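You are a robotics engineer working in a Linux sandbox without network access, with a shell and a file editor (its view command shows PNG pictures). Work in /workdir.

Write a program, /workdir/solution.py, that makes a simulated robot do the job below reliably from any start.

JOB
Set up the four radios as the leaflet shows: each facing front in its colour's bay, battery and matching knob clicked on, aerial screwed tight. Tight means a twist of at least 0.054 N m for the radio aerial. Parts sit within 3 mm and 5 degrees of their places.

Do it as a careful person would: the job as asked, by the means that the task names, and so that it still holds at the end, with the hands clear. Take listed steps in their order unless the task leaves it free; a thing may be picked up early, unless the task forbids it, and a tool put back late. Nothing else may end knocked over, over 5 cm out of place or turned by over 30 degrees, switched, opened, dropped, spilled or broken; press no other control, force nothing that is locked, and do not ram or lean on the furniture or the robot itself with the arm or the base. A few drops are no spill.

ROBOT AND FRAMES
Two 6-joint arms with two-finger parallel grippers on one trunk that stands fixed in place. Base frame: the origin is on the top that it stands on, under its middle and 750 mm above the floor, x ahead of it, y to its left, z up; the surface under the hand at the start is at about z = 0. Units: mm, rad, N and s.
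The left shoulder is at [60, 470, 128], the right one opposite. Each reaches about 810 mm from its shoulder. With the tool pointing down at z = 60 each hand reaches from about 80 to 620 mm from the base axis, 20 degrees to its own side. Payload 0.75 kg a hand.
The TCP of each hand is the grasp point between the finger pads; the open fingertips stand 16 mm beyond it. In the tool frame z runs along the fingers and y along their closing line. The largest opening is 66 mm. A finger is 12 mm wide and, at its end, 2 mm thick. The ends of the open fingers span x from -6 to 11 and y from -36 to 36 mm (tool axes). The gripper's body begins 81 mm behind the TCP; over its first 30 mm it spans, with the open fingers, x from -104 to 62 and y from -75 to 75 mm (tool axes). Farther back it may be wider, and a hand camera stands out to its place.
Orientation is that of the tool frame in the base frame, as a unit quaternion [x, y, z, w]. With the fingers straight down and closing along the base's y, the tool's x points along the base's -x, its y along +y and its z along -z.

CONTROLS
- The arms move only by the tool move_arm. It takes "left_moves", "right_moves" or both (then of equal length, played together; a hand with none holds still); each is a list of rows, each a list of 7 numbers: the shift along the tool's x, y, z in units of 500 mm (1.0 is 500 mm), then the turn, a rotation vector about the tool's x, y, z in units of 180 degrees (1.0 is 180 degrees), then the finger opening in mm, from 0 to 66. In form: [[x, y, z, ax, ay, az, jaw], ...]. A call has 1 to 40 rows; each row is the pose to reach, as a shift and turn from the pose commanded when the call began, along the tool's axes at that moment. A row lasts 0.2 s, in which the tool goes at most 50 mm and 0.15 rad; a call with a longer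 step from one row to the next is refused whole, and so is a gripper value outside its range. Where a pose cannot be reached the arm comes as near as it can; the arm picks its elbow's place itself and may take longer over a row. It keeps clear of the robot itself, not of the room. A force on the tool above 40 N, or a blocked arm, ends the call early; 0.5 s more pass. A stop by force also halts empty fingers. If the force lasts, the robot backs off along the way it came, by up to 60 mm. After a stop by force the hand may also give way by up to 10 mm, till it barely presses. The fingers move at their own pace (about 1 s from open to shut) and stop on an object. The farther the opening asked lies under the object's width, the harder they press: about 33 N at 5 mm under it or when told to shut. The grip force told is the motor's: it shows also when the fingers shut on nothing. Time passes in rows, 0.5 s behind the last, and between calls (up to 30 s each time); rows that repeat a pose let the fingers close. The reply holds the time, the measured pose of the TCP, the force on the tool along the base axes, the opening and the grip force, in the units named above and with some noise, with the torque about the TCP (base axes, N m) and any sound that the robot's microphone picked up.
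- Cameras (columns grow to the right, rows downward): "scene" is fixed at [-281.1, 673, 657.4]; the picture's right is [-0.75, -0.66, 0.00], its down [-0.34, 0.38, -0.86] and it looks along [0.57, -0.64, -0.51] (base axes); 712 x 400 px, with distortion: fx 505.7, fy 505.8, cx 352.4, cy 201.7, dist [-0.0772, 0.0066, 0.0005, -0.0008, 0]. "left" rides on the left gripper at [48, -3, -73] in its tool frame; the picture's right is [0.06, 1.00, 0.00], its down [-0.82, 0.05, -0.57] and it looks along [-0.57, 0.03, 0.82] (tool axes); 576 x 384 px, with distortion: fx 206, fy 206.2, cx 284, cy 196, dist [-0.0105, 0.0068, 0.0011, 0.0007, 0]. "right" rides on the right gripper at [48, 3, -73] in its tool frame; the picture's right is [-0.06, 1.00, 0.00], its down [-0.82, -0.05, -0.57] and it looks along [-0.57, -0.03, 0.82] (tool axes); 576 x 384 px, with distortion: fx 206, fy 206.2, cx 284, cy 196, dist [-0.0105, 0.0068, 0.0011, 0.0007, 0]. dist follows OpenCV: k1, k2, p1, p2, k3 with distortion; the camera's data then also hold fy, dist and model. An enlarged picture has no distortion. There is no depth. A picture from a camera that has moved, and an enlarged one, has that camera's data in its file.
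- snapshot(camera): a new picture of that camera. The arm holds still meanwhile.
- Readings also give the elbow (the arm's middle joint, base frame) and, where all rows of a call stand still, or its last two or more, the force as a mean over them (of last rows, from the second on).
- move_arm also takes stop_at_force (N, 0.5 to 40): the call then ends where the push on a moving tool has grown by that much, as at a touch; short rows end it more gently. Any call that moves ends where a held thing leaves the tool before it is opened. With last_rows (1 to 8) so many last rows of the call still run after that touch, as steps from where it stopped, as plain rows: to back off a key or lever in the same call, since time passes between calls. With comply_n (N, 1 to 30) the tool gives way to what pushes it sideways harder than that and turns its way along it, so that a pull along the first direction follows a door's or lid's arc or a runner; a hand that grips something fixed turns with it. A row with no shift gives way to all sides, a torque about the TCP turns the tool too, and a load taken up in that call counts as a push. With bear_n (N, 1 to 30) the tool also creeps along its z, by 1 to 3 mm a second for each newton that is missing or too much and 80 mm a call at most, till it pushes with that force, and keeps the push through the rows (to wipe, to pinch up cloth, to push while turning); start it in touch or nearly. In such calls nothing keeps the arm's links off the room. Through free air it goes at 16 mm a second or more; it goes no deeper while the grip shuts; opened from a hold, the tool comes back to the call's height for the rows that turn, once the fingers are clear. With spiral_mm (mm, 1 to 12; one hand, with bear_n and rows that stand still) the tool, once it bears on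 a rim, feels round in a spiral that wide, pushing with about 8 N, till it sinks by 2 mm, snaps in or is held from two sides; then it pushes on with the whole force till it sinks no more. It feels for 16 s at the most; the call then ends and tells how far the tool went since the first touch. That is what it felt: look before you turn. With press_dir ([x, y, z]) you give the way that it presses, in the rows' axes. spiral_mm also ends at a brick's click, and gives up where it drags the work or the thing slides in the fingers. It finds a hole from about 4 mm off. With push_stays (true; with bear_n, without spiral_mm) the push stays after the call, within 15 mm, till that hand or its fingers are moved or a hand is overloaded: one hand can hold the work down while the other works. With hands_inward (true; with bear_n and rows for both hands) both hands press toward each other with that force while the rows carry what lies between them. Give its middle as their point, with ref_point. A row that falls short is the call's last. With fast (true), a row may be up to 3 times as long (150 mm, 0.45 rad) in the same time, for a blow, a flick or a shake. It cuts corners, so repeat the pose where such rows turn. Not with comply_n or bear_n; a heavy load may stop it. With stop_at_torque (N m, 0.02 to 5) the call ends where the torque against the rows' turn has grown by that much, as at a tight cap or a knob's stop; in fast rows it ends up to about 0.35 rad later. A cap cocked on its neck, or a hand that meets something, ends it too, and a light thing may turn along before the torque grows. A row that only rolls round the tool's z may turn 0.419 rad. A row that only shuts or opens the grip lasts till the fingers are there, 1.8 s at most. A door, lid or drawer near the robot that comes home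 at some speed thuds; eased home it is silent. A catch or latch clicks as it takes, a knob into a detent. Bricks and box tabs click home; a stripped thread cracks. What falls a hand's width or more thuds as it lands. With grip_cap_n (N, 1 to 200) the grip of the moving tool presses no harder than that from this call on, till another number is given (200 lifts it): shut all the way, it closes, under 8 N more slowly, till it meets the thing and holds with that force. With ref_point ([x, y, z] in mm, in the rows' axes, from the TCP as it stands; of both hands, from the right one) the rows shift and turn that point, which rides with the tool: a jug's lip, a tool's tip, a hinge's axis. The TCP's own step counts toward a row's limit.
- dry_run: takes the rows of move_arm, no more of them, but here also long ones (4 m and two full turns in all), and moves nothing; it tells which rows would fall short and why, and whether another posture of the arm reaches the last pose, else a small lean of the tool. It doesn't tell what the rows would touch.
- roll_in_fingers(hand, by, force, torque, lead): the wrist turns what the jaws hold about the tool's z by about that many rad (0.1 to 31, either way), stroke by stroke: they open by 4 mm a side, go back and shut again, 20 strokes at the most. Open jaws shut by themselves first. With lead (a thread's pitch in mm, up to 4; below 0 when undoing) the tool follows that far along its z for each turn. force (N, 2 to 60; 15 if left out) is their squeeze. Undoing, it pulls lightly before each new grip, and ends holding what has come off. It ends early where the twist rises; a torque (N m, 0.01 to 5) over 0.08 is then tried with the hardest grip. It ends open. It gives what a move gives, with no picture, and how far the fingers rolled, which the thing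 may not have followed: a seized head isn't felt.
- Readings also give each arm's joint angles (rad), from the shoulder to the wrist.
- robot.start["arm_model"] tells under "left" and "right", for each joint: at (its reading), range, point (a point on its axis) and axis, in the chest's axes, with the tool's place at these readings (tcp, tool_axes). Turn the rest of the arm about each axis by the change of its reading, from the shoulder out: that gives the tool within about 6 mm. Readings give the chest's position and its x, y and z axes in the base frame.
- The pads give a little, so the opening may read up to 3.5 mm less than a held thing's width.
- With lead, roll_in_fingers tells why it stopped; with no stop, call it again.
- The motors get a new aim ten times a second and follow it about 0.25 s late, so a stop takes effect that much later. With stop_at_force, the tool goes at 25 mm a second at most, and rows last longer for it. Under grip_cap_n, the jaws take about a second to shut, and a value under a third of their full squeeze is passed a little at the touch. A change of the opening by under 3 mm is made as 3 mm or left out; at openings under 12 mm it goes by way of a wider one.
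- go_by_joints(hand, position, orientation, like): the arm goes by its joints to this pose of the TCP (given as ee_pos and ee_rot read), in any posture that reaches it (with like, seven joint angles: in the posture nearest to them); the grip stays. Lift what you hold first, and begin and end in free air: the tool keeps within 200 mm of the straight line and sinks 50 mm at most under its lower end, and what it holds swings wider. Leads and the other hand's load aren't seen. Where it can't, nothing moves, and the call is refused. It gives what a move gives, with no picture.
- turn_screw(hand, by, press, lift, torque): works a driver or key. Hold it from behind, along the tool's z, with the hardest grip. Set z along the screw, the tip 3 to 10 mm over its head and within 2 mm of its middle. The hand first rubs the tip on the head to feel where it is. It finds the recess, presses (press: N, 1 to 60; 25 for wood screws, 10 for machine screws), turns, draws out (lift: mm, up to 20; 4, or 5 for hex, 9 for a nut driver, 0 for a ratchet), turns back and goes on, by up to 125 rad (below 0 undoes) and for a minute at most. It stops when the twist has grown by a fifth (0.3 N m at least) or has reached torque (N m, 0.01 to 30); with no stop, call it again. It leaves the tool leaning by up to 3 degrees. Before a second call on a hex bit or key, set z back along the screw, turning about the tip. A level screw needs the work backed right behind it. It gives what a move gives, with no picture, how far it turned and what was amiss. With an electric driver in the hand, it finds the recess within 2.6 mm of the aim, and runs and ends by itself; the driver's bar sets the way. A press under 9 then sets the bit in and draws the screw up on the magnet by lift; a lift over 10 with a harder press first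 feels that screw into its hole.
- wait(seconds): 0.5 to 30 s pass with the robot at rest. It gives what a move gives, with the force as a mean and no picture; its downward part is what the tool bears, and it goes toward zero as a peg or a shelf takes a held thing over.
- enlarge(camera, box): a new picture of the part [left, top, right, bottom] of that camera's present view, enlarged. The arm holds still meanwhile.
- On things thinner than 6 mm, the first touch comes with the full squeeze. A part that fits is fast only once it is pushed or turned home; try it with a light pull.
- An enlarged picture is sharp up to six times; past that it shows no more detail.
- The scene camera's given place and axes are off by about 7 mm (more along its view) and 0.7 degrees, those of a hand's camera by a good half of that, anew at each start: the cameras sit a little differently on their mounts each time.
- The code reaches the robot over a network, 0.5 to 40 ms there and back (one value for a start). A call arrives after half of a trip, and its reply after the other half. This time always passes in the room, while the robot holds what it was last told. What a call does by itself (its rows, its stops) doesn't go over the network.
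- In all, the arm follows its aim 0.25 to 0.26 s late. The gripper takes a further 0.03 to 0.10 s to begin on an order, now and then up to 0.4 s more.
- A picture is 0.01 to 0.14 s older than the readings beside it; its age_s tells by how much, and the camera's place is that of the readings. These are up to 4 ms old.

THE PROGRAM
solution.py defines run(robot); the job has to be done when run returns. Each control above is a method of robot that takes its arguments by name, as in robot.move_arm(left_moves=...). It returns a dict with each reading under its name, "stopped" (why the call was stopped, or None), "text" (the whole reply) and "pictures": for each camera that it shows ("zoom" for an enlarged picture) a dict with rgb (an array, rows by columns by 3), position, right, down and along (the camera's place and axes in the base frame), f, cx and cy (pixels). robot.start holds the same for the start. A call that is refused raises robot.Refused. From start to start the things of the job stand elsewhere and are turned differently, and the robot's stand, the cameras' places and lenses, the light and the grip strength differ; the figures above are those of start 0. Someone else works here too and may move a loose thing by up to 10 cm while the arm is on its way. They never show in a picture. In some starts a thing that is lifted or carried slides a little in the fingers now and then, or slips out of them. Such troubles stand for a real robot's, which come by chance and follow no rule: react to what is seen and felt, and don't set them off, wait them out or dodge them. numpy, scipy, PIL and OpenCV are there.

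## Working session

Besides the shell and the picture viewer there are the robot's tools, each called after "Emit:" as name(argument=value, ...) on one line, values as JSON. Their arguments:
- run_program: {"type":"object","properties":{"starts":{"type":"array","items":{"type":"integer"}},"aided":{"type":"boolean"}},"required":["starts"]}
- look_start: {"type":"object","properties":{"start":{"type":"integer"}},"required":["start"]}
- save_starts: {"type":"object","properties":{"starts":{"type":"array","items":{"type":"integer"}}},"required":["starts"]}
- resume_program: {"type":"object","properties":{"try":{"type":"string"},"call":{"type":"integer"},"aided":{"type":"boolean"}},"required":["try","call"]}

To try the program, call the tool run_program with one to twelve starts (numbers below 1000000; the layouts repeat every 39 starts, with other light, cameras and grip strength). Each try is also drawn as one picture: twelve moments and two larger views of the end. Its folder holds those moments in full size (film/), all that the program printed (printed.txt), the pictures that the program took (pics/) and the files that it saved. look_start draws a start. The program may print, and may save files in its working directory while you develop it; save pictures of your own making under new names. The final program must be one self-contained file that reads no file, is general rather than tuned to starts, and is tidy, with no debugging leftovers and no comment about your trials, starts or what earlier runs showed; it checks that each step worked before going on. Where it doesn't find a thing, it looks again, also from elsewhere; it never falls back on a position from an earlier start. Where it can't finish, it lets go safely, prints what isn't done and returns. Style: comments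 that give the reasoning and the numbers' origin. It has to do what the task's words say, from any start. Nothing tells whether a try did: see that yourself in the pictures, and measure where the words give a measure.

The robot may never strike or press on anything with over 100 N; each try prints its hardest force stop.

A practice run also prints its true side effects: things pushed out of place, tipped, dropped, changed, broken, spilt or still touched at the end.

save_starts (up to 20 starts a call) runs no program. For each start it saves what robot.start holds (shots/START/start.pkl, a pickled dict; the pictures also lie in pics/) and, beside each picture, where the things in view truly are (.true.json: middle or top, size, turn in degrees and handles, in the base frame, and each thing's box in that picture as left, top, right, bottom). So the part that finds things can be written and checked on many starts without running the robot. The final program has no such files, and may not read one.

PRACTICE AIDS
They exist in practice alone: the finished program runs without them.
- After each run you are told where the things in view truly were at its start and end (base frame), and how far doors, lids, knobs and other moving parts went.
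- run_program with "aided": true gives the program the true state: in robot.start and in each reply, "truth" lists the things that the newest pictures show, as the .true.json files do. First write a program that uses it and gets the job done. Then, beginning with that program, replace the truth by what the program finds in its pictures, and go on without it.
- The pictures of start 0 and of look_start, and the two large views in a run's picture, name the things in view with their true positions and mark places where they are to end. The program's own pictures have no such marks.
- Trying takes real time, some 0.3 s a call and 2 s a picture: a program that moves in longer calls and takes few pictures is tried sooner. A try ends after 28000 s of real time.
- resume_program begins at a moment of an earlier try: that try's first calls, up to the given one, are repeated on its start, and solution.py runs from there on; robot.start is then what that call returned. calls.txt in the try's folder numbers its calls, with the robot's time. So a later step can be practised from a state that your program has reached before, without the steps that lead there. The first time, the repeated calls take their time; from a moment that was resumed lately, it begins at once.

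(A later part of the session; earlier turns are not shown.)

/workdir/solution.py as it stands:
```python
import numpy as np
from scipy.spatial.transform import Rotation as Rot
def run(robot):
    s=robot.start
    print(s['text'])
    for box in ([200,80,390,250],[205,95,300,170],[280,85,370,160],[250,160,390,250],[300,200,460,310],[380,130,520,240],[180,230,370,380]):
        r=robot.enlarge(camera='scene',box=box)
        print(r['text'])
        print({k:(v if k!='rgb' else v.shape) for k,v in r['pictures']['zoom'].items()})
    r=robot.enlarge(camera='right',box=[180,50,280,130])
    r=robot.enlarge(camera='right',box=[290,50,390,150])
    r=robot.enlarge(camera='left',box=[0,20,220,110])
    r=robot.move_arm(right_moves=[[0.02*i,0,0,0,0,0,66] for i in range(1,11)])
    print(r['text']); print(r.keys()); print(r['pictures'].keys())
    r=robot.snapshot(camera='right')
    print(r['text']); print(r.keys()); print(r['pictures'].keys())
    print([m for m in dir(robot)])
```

Emit:
run_program(starts=[0], aided=true)

```text
start 0: the program ran to its end; ended at 3 s after 12 calls; force stops 0; side effects: none; picture: runs/003_start0/film.png
truly, at the start (base frame, mm): radio charger middle [258.0, -42.0, 17.0], turned -96.0 degrees; red crew radio middle [368.0, -425.0, 63.0], turned -90.0 degrees; yellow crew radio middle [364.0, 319.0, 63.0], turned -90.0 degrees; green crew radio middle [383.0, -301.0, 63.0], turned -149.0 degrees; blue crew radio middle [376.0, 210.0, 63.0], turned -2.0 degrees; radio battery middle [298.0, -425.0, 55.0], turned -90.0 degrees; red channel knob middle [220.0, 292.0, 18.0], turned -90.0 degrees; radio aerial middle [224.0, -396.0, 40.0], turned -90.0 degrees; yellow channel knob middle [220.0, 172.0, 18.0],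 turned -90.0 degrees; radio battery middle [298.0, -305.0, 55.0], turned -90.0 degrees; green channel knob middle [222.0, -428.0, 18.0], turned -59.0 degrees; radio aerial middle [224.0, -276.0, 40.0], turned -90.0 degrees; radio battery middle [294.0, 199.0, 55.0], turned -90.0 degrees; blue channel knob middle [224.0, -332.0, 18.0], turned -90.0 degrees; radio aerial middle [220.0, 228.0, 40.0], turned -90.0 degrees; crew radio parts board middle [296.0, -365.0, 12.0], turned -90.0 degrees
truly, at the end (base frame, mm): radio charger middle [258.0, -42.0, 17.0], turned -96.0 degrees; red crew radio middle [368.0, -425.0, 63.0], turned -90.0 degrees; yellow crew radio middle [364.0, 319.0, 63.0], turned -90.0 degrees; green crew radio middle [383.0, -301.0, 63.0], turned -149.0 degrees; blue crew radio middle [376.0, 210.0, 63.0], turned -2.0 degrees; radio battery middle [298.0, -425.0, 55.0], turned -90.0 degrees; red channel knob middle [220.0, 292.0, 18.0], turned -90.0 degrees; radio aerial middle [224.0, -396.0, 40.0], turned -90.0 degrees; yellow channel knob middle [220.0, 172.0, 18.0], turned -90.0 degrees; radio battery middle [298.0, -305.0, 55.0], turned -90.0 degrees; green channel knob middle [222.0, -428.0, 18.0], turned -59.0 degrees; radio aerial middle [224.0, -276.0, 40.0], turned -90.0 degrees; radio battery middle [294.0, 199.0, 55.0], turned -90.0 degrees; blue channel knob middle [224.0, -332.0, 18.0], turned -90.0 degrees; radio aerial middle [220.0, 228.0, 40.0], turned -90.0 degrees; crew radio parts board middle [296.0, -365.0, 12.0], turned -90.0 degrees
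[ 0.5695, -0.6408, -0.5148]), 'f': 1815.1, 'cx': 255.8, 'cy': 6.1, 'age_s': 0.027, 'rgb': (398, 712, 3)}
3.58 times; it has an f, cx and cy of its own
{'position': array([-281.1,  673. ,  657.4]), 'right': array([-0.7474, -0.6643,  0.    ]), 'down': array([-0.342 ,  0.3848, -0.8573]), 'along': array([ 0.5695, -0.6408, -0.5148]), 'f': 1809.4, 'cx': 3.2, 'cy': 259.3, 'age_s': 0.021, 'rgb': (398, 712, 3)}
2.60 times; it has an f, cx and cy of its own
{'position': array([-281.1,  673. ,  657.4]), 'right': array([-0.7474, -0.6643,  0.    ]), 'down': array([-0.342 ,  0.3848, -0.8573]), 'along': array([ 0.5695, -0.6408, -0.5148]), 'f': 1313.1, 'cx': 560.5, 'cy': -73.6, 'age_s': 0.037, 'rgb': (398, 712, 3)}
time_s: 3.0
left_ee_pos: [396.5, 470.5, 243.3]
left_ee_rot: [0.001, 1.0, -0.002, -0.004]
left_wrist_force: [-1.1, 0.1, -1.2]
left_wrist_torque: [-0.01, -0.08, -0.01]
left_gripper_width: 66.0
left_grasp_force: 0.1
left_joint angles: [-0.003, -0.07, 0.0, 1.6, 0.003, 1.62, -0.005]
left_elbow: [99.1, 470.0, 431.1]
right_ee_pos: [264.8, -358.5, 246.5]
right_ee_rot: [-0.002, 1.0, -0.004, -0.004]
right_wrist_force: [2.5, 1.3, 1.4]
right_wrist_torque: [0.02, -0.09, 0.0]
right_gripper_width: 66.0
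right_grasp_force: 0.1
right_joint angles: [0.499, -0.407, 0.0, 1.915, -0.002, 1.646, 0.496]
right_elbow: [4.0, -500.8, 427.0]
right joints allow a turn about the tool's z of: [2.443, -3.491]
chest position: [0.0, 0.1, 128.1]
chest axes: [[1.0, 0.0, 0.0], [0.0, 1.0, 0.0], [0.0, 0.0, 1.0]]
dict_keys(['stopped', 'text', 'time_s', 'left_ee_pos', 'left_ee_rot', 'left_wrist_force', 'left_wrist_torque', 'left_gripper_width', 'left_grasp_force', 'left_joint angles', 'left_elbow', 'right_ee_pos', 'right_ee_rot', 'right_wrist_force', 'right_wrist_torque', 'right_gripper_width', 'right_grasp_force', 'right_joint angles', 'right_elbow', "right joints allow a turn about the tool's z of", 'chest position', 'chest axes', 'truth', 'pictures'])
dict_keys([])
taken
dict_keys(['stopped', 'text', 'taken', 'truth', 'pictures'])
dict_keys(['right'])
['Refused', '__class__', '__delattr__', '__dict__', '__dir__', '__doc__', '__eq__', '__firstlineno__', '__format__', '__ge__', '__getattr__', '__getattribute__', '__getstate__', '__gt__', '__hash__', '__init__', '__init_subclass__', '__le__', '__lt__', '__module__', '__ne__', '__new__', '__reduce__', '__reduce_ex__', '__repr__', '__setattr__', '__sizeof__', '__static_attributes__', '__str__', '__subclasshook__', '__weakref__', '_answer', '_n', 'start']
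```

```bash
cd /workdir; ls runs/003_start0 runs/003_start0/*; cat runs/003_start0/calls.txt; python3 -c "
from PIL import Image
import glob
fs=sorted(glob.glob('runs/003_start0/pics/*zoom*.png'))
print(fs)
W=Image.new('RGB',(712*2,400*2))
for i,f in enumerate(fs[:4]): W.paste(Image.open(f),((i%2)*712,(i//2)*400))
W.save('pics/a.png')
W=Image.new('RGB',(712*2,400*3))
for i,f in enumerate(fs[4:10]): W.paste(Image.open(f),((i%2)*712,(i//2)*400))
W.save('pics/b.png')
"
```

```text
runs/003_start0/calls.txt
runs/003_start0/film.png
runs/003_start0/printed.txt
runs/003_start0/solution.py

runs/003_start0:
calls.txt
film
film.png
pics
printed.txt
solution.py

runs/003_start0/film:
00_0s.png
01_0s.png
02_0s.png
03_0s.png
04_0s.png
05_0s.png
06_3s.png
07_3s.png
08_3s.png
09_3s.png
10_3s.png
11_3s.png

runs/003_start0/pics:
000_left.json
000_left.png
000_right.json
000_right.png
000_scene.json
000_scene.png
001_zoom.json
001_zoom.png
002_zoom.json
002_zoom.png
003_zoom.json
003_zoom.png
004_zoom.json
004_zoom.png
005_zoom.json
005_zoom.png
006_zoom.json
006_zoom.png
007_zoom.json
007_zoom.png
008_zoom.json
008_zoom.png
009_zoom.json
009_zoom.png
010_zoom.json
010_zoom.png
012_right.json
012_right.png
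1 0.1 s enlarge
2 0.1 s enlarge
3 0.2 s enlarge
4 0.2 s enlarge
5 0.2 s enlarge
6 0.3 s enlarge
7 0.4 s enlarge
8 0.4 s enlarge
9 0.5 s enlarge
10 0.5 s enlarge
11 3.0 s move_arm
12 3.1 s snapshot
['runs/003_start0/pics/001_zoom.png', 'runs/003_start0/pics/002_zoom.png', 'runs/003_start0/pics/003_zoom.png', 'runs/003_start0/pics/004_zoom.png', 'runs/003_start0/pics/005_zoom.png', 'runs/003_start0/pics/006_zoom.png', 'runs/003_start0/pics/007_zoom.png', 'runs/003_start0/pics/008_zoom.png', 'runs/003_start0/pics/009_zoom.png', 'runs/003_start0/pics/010_zoom.png']
```

View /workdir/pics/a.png

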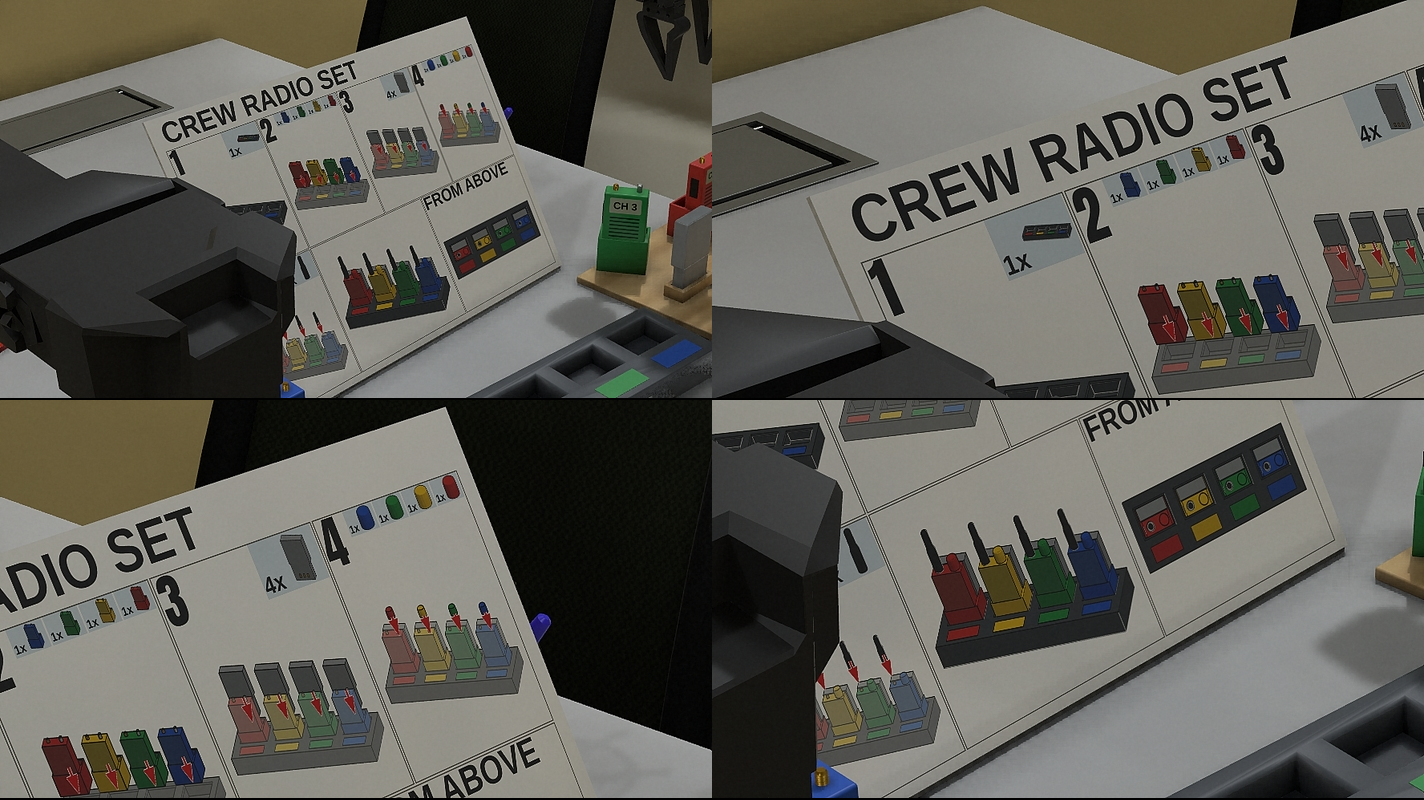

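View /workdir/pics/b.png

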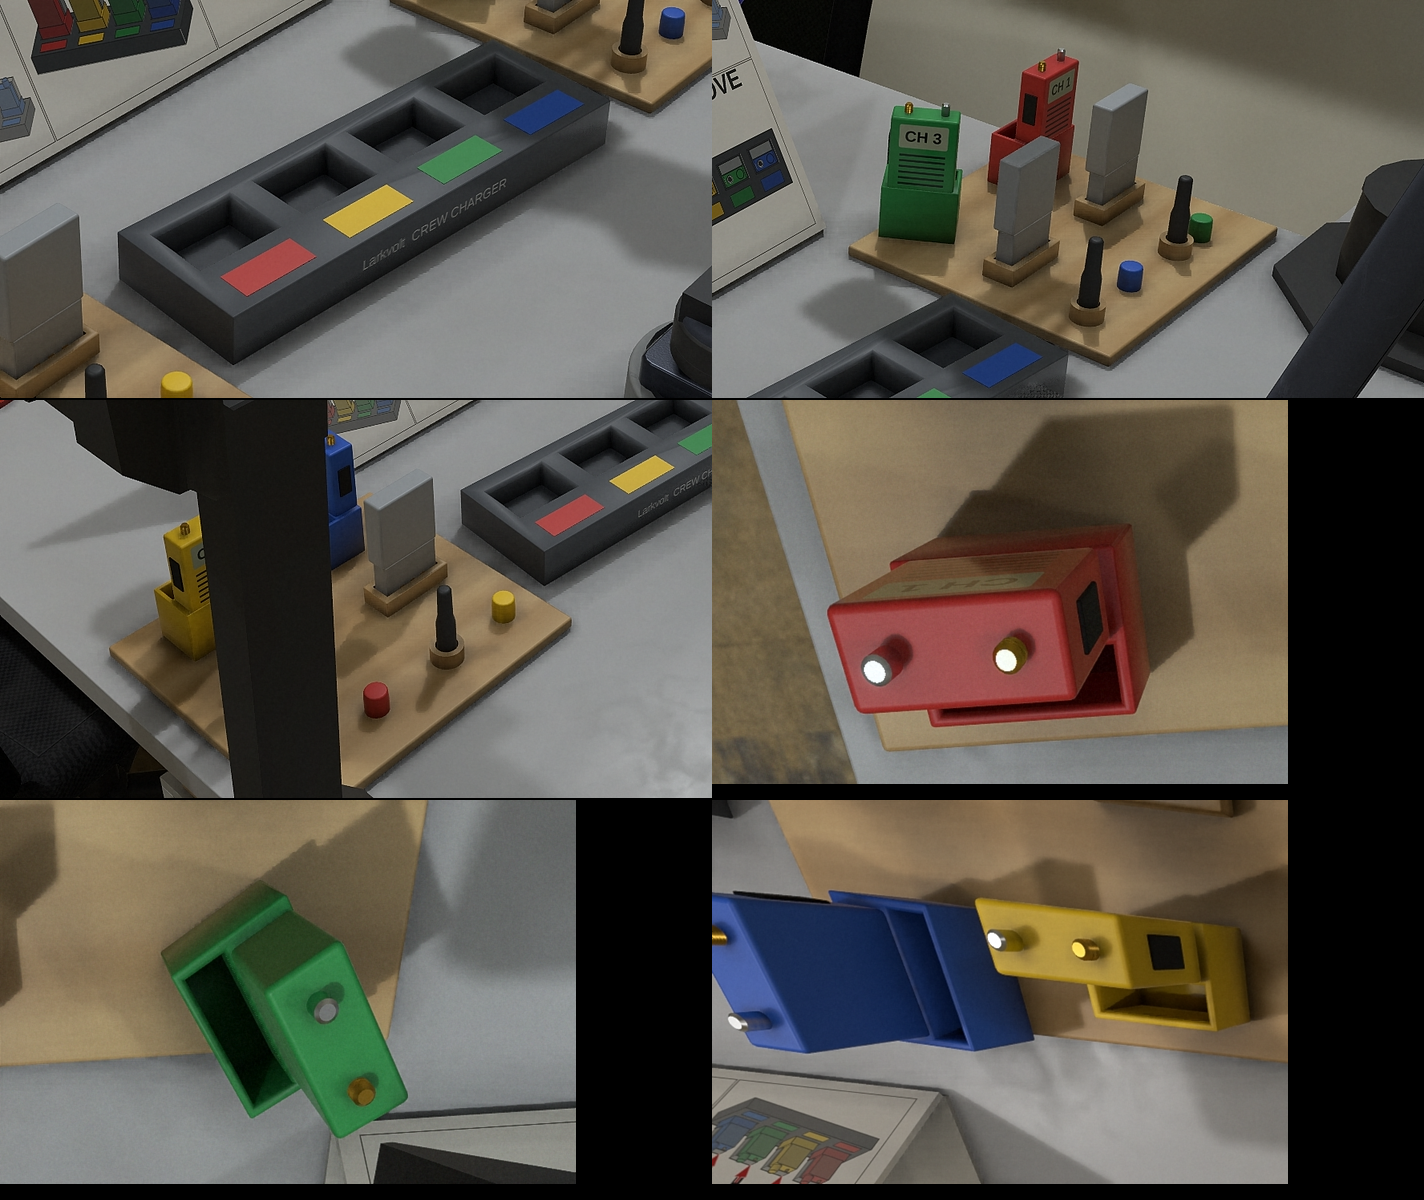

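```bash
mkdir -p /workdir/dev; cd /workdir; cat > dev/explib.py <<'EOF'
import numpy as np, pickle, math
from scipy.spatial.transform import Rotation as Rot
def T_(R=None,p=None):
    T=np.eye(4)
    if R is not None: T[:3,:3]=R
    if p is not None: T[:3,3]=p
    return T
def down(yaw=0,tilt=0,roll=0):
    R0=np.diag([-1.,1,-1])
    return Rot.from_euler('z',yaw,degrees=True).as_matrix()@R0@Rot.from_euler('yx',[tilt,roll],degrees=True).as_matrix()
LOG=[]
class A:
    def __init__(s,robot,h):
        s.robot=robot;s.h=h;s.r=robot.start;s.jaw=66
        s.C=s.meas()
    def meas(s):
        return T_(Rot.from_quat(s.r[s.h+'_ee_rot']).as_matrix(),s.r[s.h+'_ee_pos'])
    def go(s,T,jaw=None,step=35,rstep=0.12,hold=1,**kw):
        if jaw is not None: s.jaw=jaw
        D=np.linalg.inv(s.C)@T
        rv=Rot.from_matrix(D[:3,:3]).as_rotvec(); t=D[:3,3]
        n=max(1,int(math.ceil(max(np.linalg.norm(t)/step,np.linalg.norm(rv)/rstep))))
        rows=[list(t*i/n/500)+list(rv*i/n/np.pi)+[s.jaw] for i in range(1,n+1)]
        rows+= [rows[-1]]*hold
        s.r=s.robot.move_arm(**{s.h+'_moves':[[float(x) for x in r] for r in rows]},**kw)
        s.C=T.copy()
        M=s.meas(); E=np.linalg.inv(T)@M
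        print(s.h,'go',T[:3,3].round(1),'err',(M[:3,3]-T[:3,3]).round(1),np.degrees(T[:3,:3]@Rot.from_matrix(E[:3,:3]).as_rotvec()).round(2),'F',s.r[s.h+'_wrist_force'],s.r['stopped'], 'w',s.r[s.h+'_gripper_width'])
        return s.r
    def snap(s,box=None,tag=''):
        if box is None:
            r=s.robot.snapshot(camera=s.h); p=r['pictures'][s.h]
        else:
            r=s.robot.enlarge(camera=s.h,box=[int(b) for b in box]); p=r['pictures']['zoom']
        LOG.append(dict(h=s.h,pic=p,q=s.r[s.h+'_joint angles'],M=s.meas(),C=s.C.copy(),truth=r.get('truth'),tag=tag,box=box,w=s.r[s.h+'_gripper_width'],F=s.r[s.h+'_wrist_force']))
        s.last=p if box is None else getattr(s,'last',None)
        return p
    def zoom_at(s,P,half,tag=''):
        p=s.last; d=np.array(P)-p['position']; z=d@p['along']
        u=p['cx']+p['f']*(d@p['right'])/z; v=p['cy']+p['f']*(d@p['down'])/z
        w=max(48,half*p['f']/z*1.5); h=w/1.5
        u=np.clip(u,w,576-w); v=np.clip(v,h,384-h)
        return s.snap([u-w,v-h,u+w,v+h],tag)
def save(robot):
    pickle.dump(dict(log=LOG,start={k:v for k,v in robot.start.items()}),open('log.pkl','wb'))
EOF
cat > dev/e1.py <<'EOF'
def run(robot):
    R=A(robot,'right'); L=A(robot,'left')
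    R.go(T_(down(0,0),[290,-365,260])); R.snap(tag='board')
    R.go(T_(down(0,0),[240,-365,200])); R.snap(tag='board')
    R.go(T_(down(0,0),[370,-425,170])); R.snap(tag='radio'); R.zoom_at([368,-425,90],45,'radio')
    R.go(T_(down(90,0),[368,-415,170])); R.snap(tag='radio'); R.zoom_at([368,-425,90],45,'radio')
    R.go(T_(down(0,0),[300,-425,160])); R.snap(tag='bat'); R.zoom_at([298,-425,70],45,'bat');R.zoom_at([368,-425,70],55,'radio')
    R.go(T_(down(0,0),[200,-425,120])); R.snap(tag='bat'); R.zoom_at([298,-425,55],55,'bat');R.zoom_at([224,-400,35],40,'aer')
    R.go(T_(down(0,0),[180,-310,100])); R.snap(tag='bat'); R.zoom_at([224,-332,18],20,'knob');R.zoom_at([224,-276,40],35,'aer')
    R.go(T_(down(0,0),[220,-300,200]))
    R.go(T_(down(0,0),[260,-100,220])); R.snap(tag='ch'); R.zoom_at([258,-80,30],80,'ch')
    R.go(T_(down(0,0),[260,-80,120])); R.snap(tag='ch'); R.zoom_at([258,-80,30],50,'ch')
    R.go(T_(down(60,0),[260,-80,150])); R.snap(tag='ch'); R.zoom_at([258,-80,30],50,'ch')
    R.go(T_(down(120,0),[260,-80,150])); R.snap(tag='ch'); R.zoom_at([258,-80,30],50,'ch')
    R.go(T_(down(180,0),[240,-80,150])); R.snap(tag='ch'); R.zoom_at([258,-80,30],50,'ch')
    for j in (66,40,20,0):
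        R.go(R.C,jaw=j,hold=4); R.snap(tag='fing'); R.snap([200,100,380,220],tag='fing')
    C=R.C.copy()
    for d in [1,2,3,4,5,4,3,2,1,0,-1,-2,-3]:
        R.go(T_(None,[d,0,0])@C)
    for d in [1,2,3,4,5,4,3,2,1,0,-1,-2,-3]:
        R.go(T_(None,[0,d,0])@C)
    for d in [1,2,3,4,5,4,3,2,1,0,-1,-2,-3]:
        R.go(T_(None,[0,0,d])@C)
    save(robot)
EOF
cat dev/explib.py dev/e1.py > solution.py
```

```text
(no output)
```

Emit:
run_program(starts=[0], aided=true)

```text
start 0: the program ran to its end; ended at 72 s after 89 calls; force stops 0; side effects: none; picture: runs/004_start0/film.png
truly, at the start (base frame, mm): radio charger middle [258.0, -42.0, 17.0], turned -96.0 degrees; red crew radio middle [368.0, -425.0, 63.0], turned -90.0 degrees; yellow crew radio middle [364.0, 319.0, 63.0], turned -90.0 degrees; green crew radio middle [383.0, -301.0, 63.0], turned -149.0 degrees; blue crew radio middle [376.0, 210.0, 63.0], turned -2.0 degrees; radio battery middle [298.0, -425.0, 55.0], turned -90.0 degrees; red channel knob middle [220.0, 292.0, 18.0], turned -90.0 degrees; radio aerial middle [224.0, -396.0, 40.0], turned -90.0 degrees; yellow channel knob middle [220.0, 172.0, 18.0], turned -90.0 degrees; radio battery middle [298.0, -305.0, 55.0], turned -90.0 degrees; green channel knob middle [222.0, -428.0, 18.0], turned -59.0 degrees; radio aerial middle [224.0, -276.0, 40.0], turned -90.0 degrees; radio battery middle [294.0, 199.0, 55.0], turned -90.0 degrees; blue channel knob middle [224.0, -332.0, 18.0], turned -90.0 degrees; radio aerial middle [220.0, 228.0, 40.0], turned -90.0 degrees; crew radio parts board middle [296.0, -365.0, 12.0], turned -90.0 degrees
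truly, at the end (base frame, mm): radio charger middle [258.0, -42.0, 17.0], turned -96.0 degrees; red crew radio middle [368.0, -425.0, 63.0], turned -90.0 degrees; yellow crew radio middle [364.0, 319.0, 63.0], turned -90.0 degrees; green crew radio middle [383.0, -301.0, 63.0], turned -149.0 degrees; blue crew radio middle [376.0, 210.0, 63.0], turned -2.0 degrees; radio battery middle [298.0, -425.0, 55.0], turned -90.0 degrees; red channel knob middle [220.0, 292.0, 18.0], turned -90.0 degrees; radio aerial middle [224.0, -396.0, 40.0], turned -90.0 degrees; yellow channel knob middle [220.0, 172.0, 18.0], turned -90.0 degrees; radio battery middle [298.0, -305.0, 55.0], turned -90.0 degrees; green channel knob middle [222.0, -428.0, 18.0], turned -59.0 degrees; radio aerial middle [224.0, -276.0, 40.0], turned -90.0 degrees; radio battery middle [294.0, 199.0, 55.0], turned -90.0 degrees; blue channel knob middle [224.0, -332.0, 18.0], turned -90.0 degrees; radio aerial middle [220.0, 228.0, 40.0], turned -90.0 degrees; crew radio leaflet middle [535.0, -50.0, 133.0], turned -90.0 degrees
6   0.   -0.11] F [0.0, 1.0, 0.5] None w 0.0
right go [240. -78. 150.] err [ 0.5 -1.8 -9.6] [-1.49  0.   -0.23] F [-0.5, -1.3, -1.3] None w 0.0
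right go [240. -77. 150.] err [ 1.1 -1.  -7.2] [-1.15 -0.23 -0.23] F [-1.4, -1.9, -1.1] None w 0.0
right go [240. -76. 150.] err [ 1.2 -1.9 -6.9] [-1.15 -0.23 -0.23] F [-1.3, -1.6, -1.9] None w 0.0
right go [240. -75. 150.] err [ 2.  -1.4 -4.2] [-0.92 -0.34 -0.23] F [-0.5, -2.6, -1.5] None w 0.0
right go [240. -76. 150.] err [ 2.  -0.4 -4.1] [-0.92 -0.34 -0.23] F [-0.2, -0.1, -0.4] None w 0.0
right go [240. -77. 150.] err [ 2.   0.6 -4.1] [-0.92 -0.34 -0.23] F [0.0, 2.5, 0.9] None w 0.0
right go [240. -78. 150.] err [ 1.6  0.3 -5.2] [-1.15 -0.23 -0.23] F [0.0, 1.7, 0.4] None w 0.0
right go [240. -79. 150.] err [ 1.2  0.8 -5.9] [-1.26 -0.23 -0.23] F [1.4, 2.6, 0.7] None w 0.0
right go [240. -80. 150.] err [ 0.4  0.1 -8.3] [-1.6   0.   -0.23] F [2.0, 3.0, 0.9] None w 0.0
right go [240. -81. 150.] err [ 0.8  0.7 -8.7] [-1.6   0.   -0.23] F [1.1, 3.7, 0.2] None w 0.0
right go [240. -82. 150.] err [ 0.7  1.1 -9.6] [-1.72  0.11 -0.23] F [1.8, 4.0, 0.4] None w 0.0
right go [240. -83. 150.] err [  0.5   1.2 -10.4] [-1.95  0.11 -0.23] F [2.2, 2.5, 0.4] None w 0.0
right go [240. -80. 151.] err [  0.5  -1.8 -11.2] [-1.83  0.11 -0.34] F [0.3, -0.5, -0.8] None w 0.0
right go [240. -80. 152.] err [  0.4  -1.4 -11. ] [-1.72  0.11 -0.23] F [-0.2, -0.5, -2.0] None w 0.0
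right go [240. -80. 153.] err [  0.5  -1.2 -11.7] [-1.72  0.11 -0.23] F [0.3, -0.1, -1.5] None w 0.0
right go [240. -80. 154.] err [  0.6  -1.5 -12.2] [-1.83  0.11 -0.34] F [-0.3, -0.3, -1.0] None w 0.0
right go [240. -80. 155.] err [  0.6  -1.6 -12.1] [-1.83  0.11 -0.34] F [-0.7, -0.2, -1.8] None w 0.0
right go [240. -80. 154.] err [  0.8  -1.4 -10.7] [-1.83  0.11 -0.34] F [-0.4, -1.0, -2.0] None w 0.0
right go [240. -80. 153.] err [ 0.9 -1.5 -9.4] [-1.72  0.11 -0.34] F [-0.3, -1.6, -2.2] None w 0.0
right go [240. -80. 152.] err [ 1.1 -1.  -8.3] [-1.49  0.   -0.34] F [0.6, 0.7, 0.0] None w 0.0
right go [240. -80. 151.] err [ 1.2 -0.3 -7.2] [-1.38 -0.11 -0.34] F [0.0, 1.1, 0.0] None w 0.0
right go [240. -80. 150.] err [ 1.4  0.  -6.2] [-1.26 -0.11 -0.34] F [0.3, 1.7, 0.6] None w 0.0
right go [240. -80. 149.] err [ 1.6  0.2 -6. ] [-1.26 -0.11 -0.23] F [1.2, 2.6, 0.8] None w 0.0
right go [240. -80. 148.] err [ 1.7  0.2 -5.1] [-1.26 -0.23 -0.23] F [0.8, 3.4, 1.0] None w 0.0
right go [240. -80. 147.] err [ 1.9  0.8 -4.5] [-0.92 -0.34 -0.34] F [1.2, 2.5, 0.7] None w 0.0
```

```bash
cd /workdir; d=$(ls -d runs/* | tail -1); ls $d; cat $d/printed.txt
```

```text
calls.txt
film
film.png
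log.pkl
pics
printed.txt
solution.py
right go [ 290. -365.  260.] err [ 5.1  0.4 -2.3] [-0.23  0.23  0.11] F [2.8, 1.2, 1.4] None w 66.0
right go [ 240. -365.  200.] err [ 1.9  1.4 -0.5] [-0.34  0.34  0.11] F [2.7, 0.5, 2.0] None w 66.0
right go [ 370. -425.  170.] err [-4.6  1.9  0.4] [0.   0.23 0.  ] F [-3.3, 0.3, -0.8] None w 66.0
right go [ 368. -415.  170.] err [-1.4 -0.4  1.8] [ 0.24 -0.08 -0.4 ] F [-1.4, -1.0, -1.3] None w 66.0
right go [ 300. -425.  160.] err [ 2.   0.  -2.4] [-0.11  0.46  0.23] F [2.6, -0.9, 0.9] None w 66.0
right go [ 200. -425.  120.] err [ 2.   0.4 -0.2] [ 0.23 -0.34  0.  ] F [2.9, -0.3, 0.5] None w 66.0
right go [ 180. -310.  100.] err [-1.3 -2.6 -0.1] [-0.11 -0.34  0.  ] F [-1.8, -2.4, 0.1] None w 66.0
right go [ 220. -300.  200.] err [-1.8 -0.6 -0.5] [ 0.11 -0.57 -0.11] F [-2.0, -1.6, -1.4] None w 66.0
right go [ 260. -100.  220.] err [-0.5 -1.7  0.2] [-0.23 -0.34  0.  ] F [-1.5, -3.2, -1.4] None w 66.0
right go [260. -80. 120.] err [0.6 0.6 4. ] [ 0.11 -0.57  0.  ] F [0.8, 0.8, 2.0] None w 66.0
right go [260. -80. 150.] err [  0.2  -1.5 -10. ] [-1.34  0.02 -0.41] F [0.1, -1.9, -1.6] None w 66.0
right go [260. -80. 150.] err [ 0.8 -0.6 -7.2] [-1.24 -0.08 -0.26] F [-0.2, 0.2, -0.2] None w 66.0
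right go [240. -80. 150.] err [  2.9   0.  -13.7] [-1.95  0.11 -0.34] F [2.6, 4.6, 0.2] None w 66.0
right go [240. -80. 150.] err [  2.7  -0.1 -13.6] [-1.83  0.11 -0.34] F [1.8, 3.7, 0.5] None w 66.0
right go [240. -80. 150.] err [  2.6  -0.2 -13.4] [-1.83  0.11 -0.23] F [1.2, 2.1, -0.2] None w 40.0
right go [240. -80. 150.] err [  2.4  -0.2 -13. ] [-1.83  0.   -0.23] F [0.3, 0.8, -1.7] None w 20.1
right go [240. -80. 150.] err [  2.3  -0.2 -12.6] [-1.83  0.   -0.23] F [1.6, 0.5, -1.2] None w 0.0
right go [241. -80. 150.] err [  1.5  -0.3 -12.2] [-1.72  0.   -0.23] F [1.0, 3.1, -0.2] None w 0.0
right go [242. -80. 150.] err [  0.7  -0.4 -12. ] [-1.72  0.   -0.23] F [0.1, 1.0, -0.5] None w 0.0
right go [243. -80. 150.] err [  0.5  -0.9 -11.8] [-1.72  0.   -0.23] F [0.5, 1.4, -1.2] None w 0.0
right go [244. -80. 150.] err [ -0.2  -1.  -11.6] [-1.72  0.   -0.23] F [1.0, 1.2, -0.7] None w 0.0
right go [245. -80. 150.] err [ -0.2  -1.3 -10.8] [-1.72  0.   -0.23] F [-0.6, -0.5, -1.3] None w 0.0
right go [244. -80. 150.] err [  0.9  -1.2 -10.6] [-1.72  0.   -0.23] F [-0.1, 0.5, -0.5] None w 0.0
right go [243. -80. 150.] err [  2.   -1.2 -10.4] [-1.6   0.   -0.34] F [0.9, 1.6, -1.0] None w 0.0
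right go [242. -80. 150.] err [  2.8  -1.3 -10.5] [-1.6   0.   -0.23] F [-0.1, 1.0, -0.9] None w 0.0
right go [241. -80. 150.] err [  2.9  -0.8 -10.3] [-1.6   0.   -0.23] F [0.5, 1.4, -0.7] None w 0.0
right go [240. -80. 150.] err [  3.6  -0.7 -10.1] [-1.6   0.   -0.23] F [0.8, 2.2, -0.9] None w 0.0
right go [239. -80. 150.] err [  2.7  -0.1 -10.1] [-1.6   0.   -0.23] F [0.5, 2.3, 0.1] None w 0.0
right go [238. -80. 150.] err [  3.    0.1 -10.1] [-1.6   0.   -0.11] F [1.0, 2.9, 0.6] None w 0.0
right go [237. -80. 150.] err [ 3.1  0.3 -9.9] [-1.6   0.   -0.11] F [0.3, 2.6, 0.0] None w 0.0
right go [240. -79. 150.] err [ 0.1 -0.7 -9.8] [-1.6   0.   -0.11] F [0.0, 1.0, 0.5] None w 0.0
right go [240. -78. 150.] err [ 0.5 -1.8 -9.6] [-1.49  0.   -0.23] F [-0.5, -1.3, -1.3] None w 0.0
right go [240. -77. 150.] err [ 1.1 -1.  -7.2] [-1.15 -0.23 -0.23] F [-1.4, -1.9, -1.1] None w 0.0
right go [240. -76. 150.] err [ 1.2 -1.9 -6.9] [-1.15 -0.23 -0.23] F [-1.3, -1.6, -1.9] None w 0.0
right go [240. -75. 150.] err [ 2.  -1.4 -4.2] [-0.92 -0.34 -0.23] F [-0.5, -2.6, -1.5] None w 0.0
right go [240. -76. 150.] err [ 2.  -0.4 -4.1] [-0.92 -0.34 -0.23] F [-0.2, -0.1, -0.4] None w 0.0
right go [240. -77. 150.] err [ 2.   0.6 -4.1] [-0.92 -0.34 -0.23] F [0.0, 2.5, 0.9] None w 0.0
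right go [240. -78. 150.] err [ 1.6  0.3 -5.2] [-1.15 -0.23 -0.23] F [0.0, 1.7, 0.4] None w 0.0
right go [240. -79. 150.] err [ 1.2  0.8 -5.9] [-1.26 -0.23 -0.23] F [1.4, 2.6, 0.7] None w 0.0
right go [240. -80. 150.] err [ 0.4  0.1 -8.3] [-1.6   0.   -0.23] F [2.0, 3.0, 0.9] None w 0.0
right go [240. -81. 150.] err [ 0.8  0.7 -8.7] [-1.6   0.   -0.23] F [1.1, 3.7, 0.2] None w 0.0
right go [240. -82. 150.] err [ 0.7  1.1 -9.6] [-1.72  0.11 -0.23] F [1.8, 4.0, 0.4] None w 0.0
right go [240. -83. 150.] err [  0.5   1.2 -10.4] [-1.95  0.11 -0.23] F [2.2, 2.5, 0.4] None w 0.0
right go [240. -80. 151.] err [  0.5  -1.8 -11.2] [-1.83  0.11 -0.34] F [0.3, -0.5, -0.8] None w 0.0
right go [240. -80. 152.] err [  0.4  -1.4 -11. ] [-1.72  0.11 -0.23] F [-0.2, -0.5, -2.0] None w 0.0
right go [240. -80. 153.] err [  0.5  -1.2 -11.7] [-1.72  0.11 -0.23] F [0.3, -0.1, -1.5] None w 0.0
right go [240. -80. 154.] err [  0.6  -1.5 -12.2] [-1.83  0.11 -0.34] F [-0.3, -0.3, -1.0] None w 0.0
right go [240. -80. 155.] err [  0.6  -1.6 -12.1] [-1.83  0.11 -0.34] F [-0.7, -0.2, -1.8] None w 0.0
right go [240. -80. 154.] err [  0.8  -1.4 -10.7] [-1.83  0.11 -0.34] F [-0.4, -1.0, -2.0] None w 0.0
right go [240. -80. 153.] err [ 0.9 -1.5 -9.4] [-1.72  0.11 -0.34] F [-0.3, -1.6, -2.2] None w 0.0
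right go [240. -80. 152.] err [ 1.1 -1.  -8.3] [-1.49  0.   -0.34] F [0.6, 0.7, 0.0] None w 0.0
right go [240. -80. 151.] err [ 1.2 -0.3 -7.2] [-1.38 -0.11 -0.34] F [0.0, 1.1, 0.0] None w 0.0
right go [240. -80. 150.] err [ 1.4  0.  -6.2] [-1.26 -0.11 -0.34] F [0.3, 1.7, 0.6] None w 0.0
right go [240. -80. 149.] err [ 1.6  0.2 -6. ] [-1.26 -0.11 -0.23] F [1.2, 2.6, 0.8] None w 0.0
right go [240. -80. 148.] err [ 1.7  0.2 -5.1] [-1.26 -0.23 -0.23] F [0.8, 3.4, 1.0] None w 0.0
right go [240. -80. 147.] err [ 1.9  0.8 -4.5] [-0.92 -0.34 -0.34] F [1.2, 2.5, 0.7] None w 0.0
```

```bash
cd /workdir; cat > dev/mont.py <<'EOF'
import sys,pickle,numpy as np,cv2
def montage(ims,out,cols=3,scale=1.0,labels=None):
    h=max(i.shape[0] for i in ims); w=max(i.shape[1] for i in ims)
    rows=(len(ims)+cols-1)//cols
    W=np.zeros((h*rows,w*cols,3),np.uint8)
    for k,i in enumerate(ims):
        i=np.ascontiguousarray(i).copy()
        if labels is not None: cv2.putText(i,str(labels[k]),(4,16),cv2.FONT_HERSHEY_SIMPLEX,0.55,(255,255,0),1,cv2.LINE_AA)
        W[(k//cols)*h:(k//cols)*h+i.shape[0],(k%cols)*w:(k%cols)*w+i.shape[1]]=i
    if scale!=1: W=cv2.resize(W,None,fx=scale,fy=scale,interpolation=cv2.INTER_AREA if scale<1 else cv2.INTER_CUBIC)
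    cv2.imwrite(out,W[:,:,::-1])
if __name__=='__main__':
    L=pickle.load(open(sys.argv[1],'rb'))['log']
    idx=[int(a) for a in sys.argv[3:]]
    montage([L[i]['pic']['rgb'] for i in idx],sys.argv[2],labels=idx)
EOF
python3 -c "
import pickle
L=pickle.load(open('runs/004_start0/log.pkl','rb'))['log']
for i,l in enumerate(L): print(i,l['tag'],l['box'] is not None,l['pic']['rgb'].shape,l['pic']['f'],end=' | ')
"; python3 dev/mont.py runs/004_start0/log.pkl pics/a.png 0 2 3 5 7 8 10 11 13 14 16 18
```

```text
0 board False (384, 576, 3) 206.0 | 1 board False (384, 576, 3) 206.0 | 2 radio False (384, 576, 3) 206.0 | 3 radio True (384, 576, 3) 655.4 | 4 radio False (384, 576, 3) 206.0 | 5 radio True (384, 576, 3) 627.8 | 6 bat False (384, 576, 3) 206.0 | 7 bat True (384, 576, 3) 665.8 | 8 radio True (384, 576, 3) 686.3 | 9 bat False (384, 576, 3) 206.0 | 10 bat True (384, 576, 3) 681.0 | 11 aer True (384, 576, 3) 804.5 | 12 bat False (384, 576, 3) 206.0 | 13 knob True (384, 576, 3) 1233.1 | 14 aer True (384, 576, 3) 877.4 | 15 ch False (384, 576, 3) 206.0 | 16 ch True (384, 576, 3) 572.7 | 17 ch False (384, 576, 3) 206.0 | 18 ch True (384, 576, 3) 618.6 | 19 ch False (384, 576, 3) 206.0 | 20 ch True (384, 576, 3) 683.4 | 21 ch False (384, 576, 3) 206.0 | 22 ch True (384, 576, 3) 694.6 | 23 ch False (384, 576, 3) 206.0 | 24 ch True (384, 576, 3) 632.9 | 25 fing False (384, 576, 3) 206.0 | 26 fing True (384, 576, 3) 656.6 | 27 fing False (384, 576, 3) 206.0 | 28 fing True (384, 576, 3) 656.6 | 29 fing False (384, 576, 3) 206.0 | 30 fing True (384, 576, 3) 656.6 | 31 fing False (384, 576, 3) 206.0 | 32 fing True (384, 576, 3) 656.6 | 
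```

View /workdir/pics/a.png

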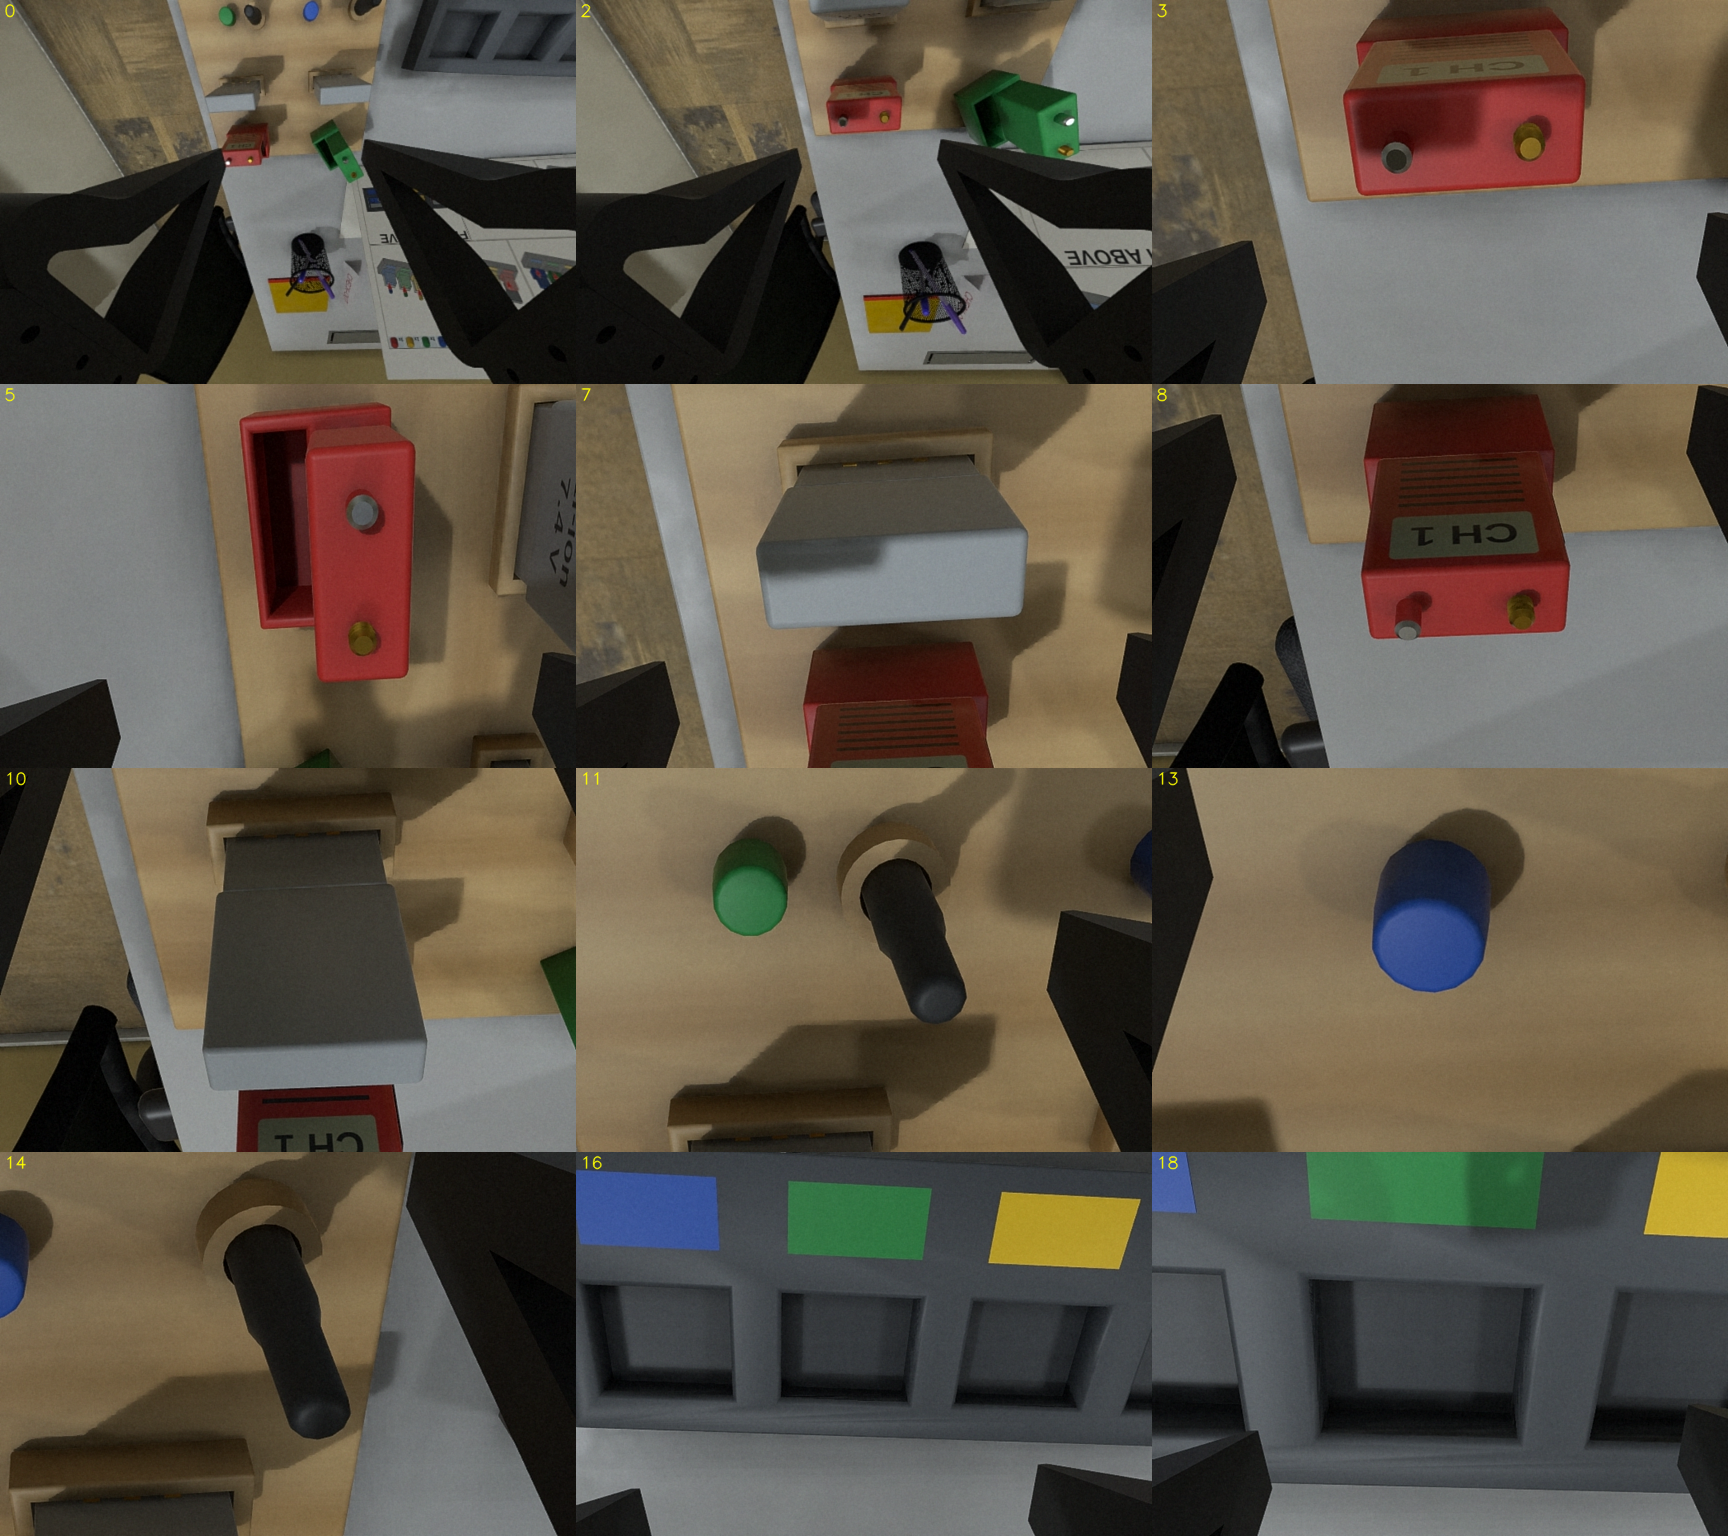

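```bash
cd /workdir; python3 dev/mont.py runs/004_start0/log.pkl pics/a.png 15 19 23 25 27 31 26 28 32
```

```text
(no output)
```

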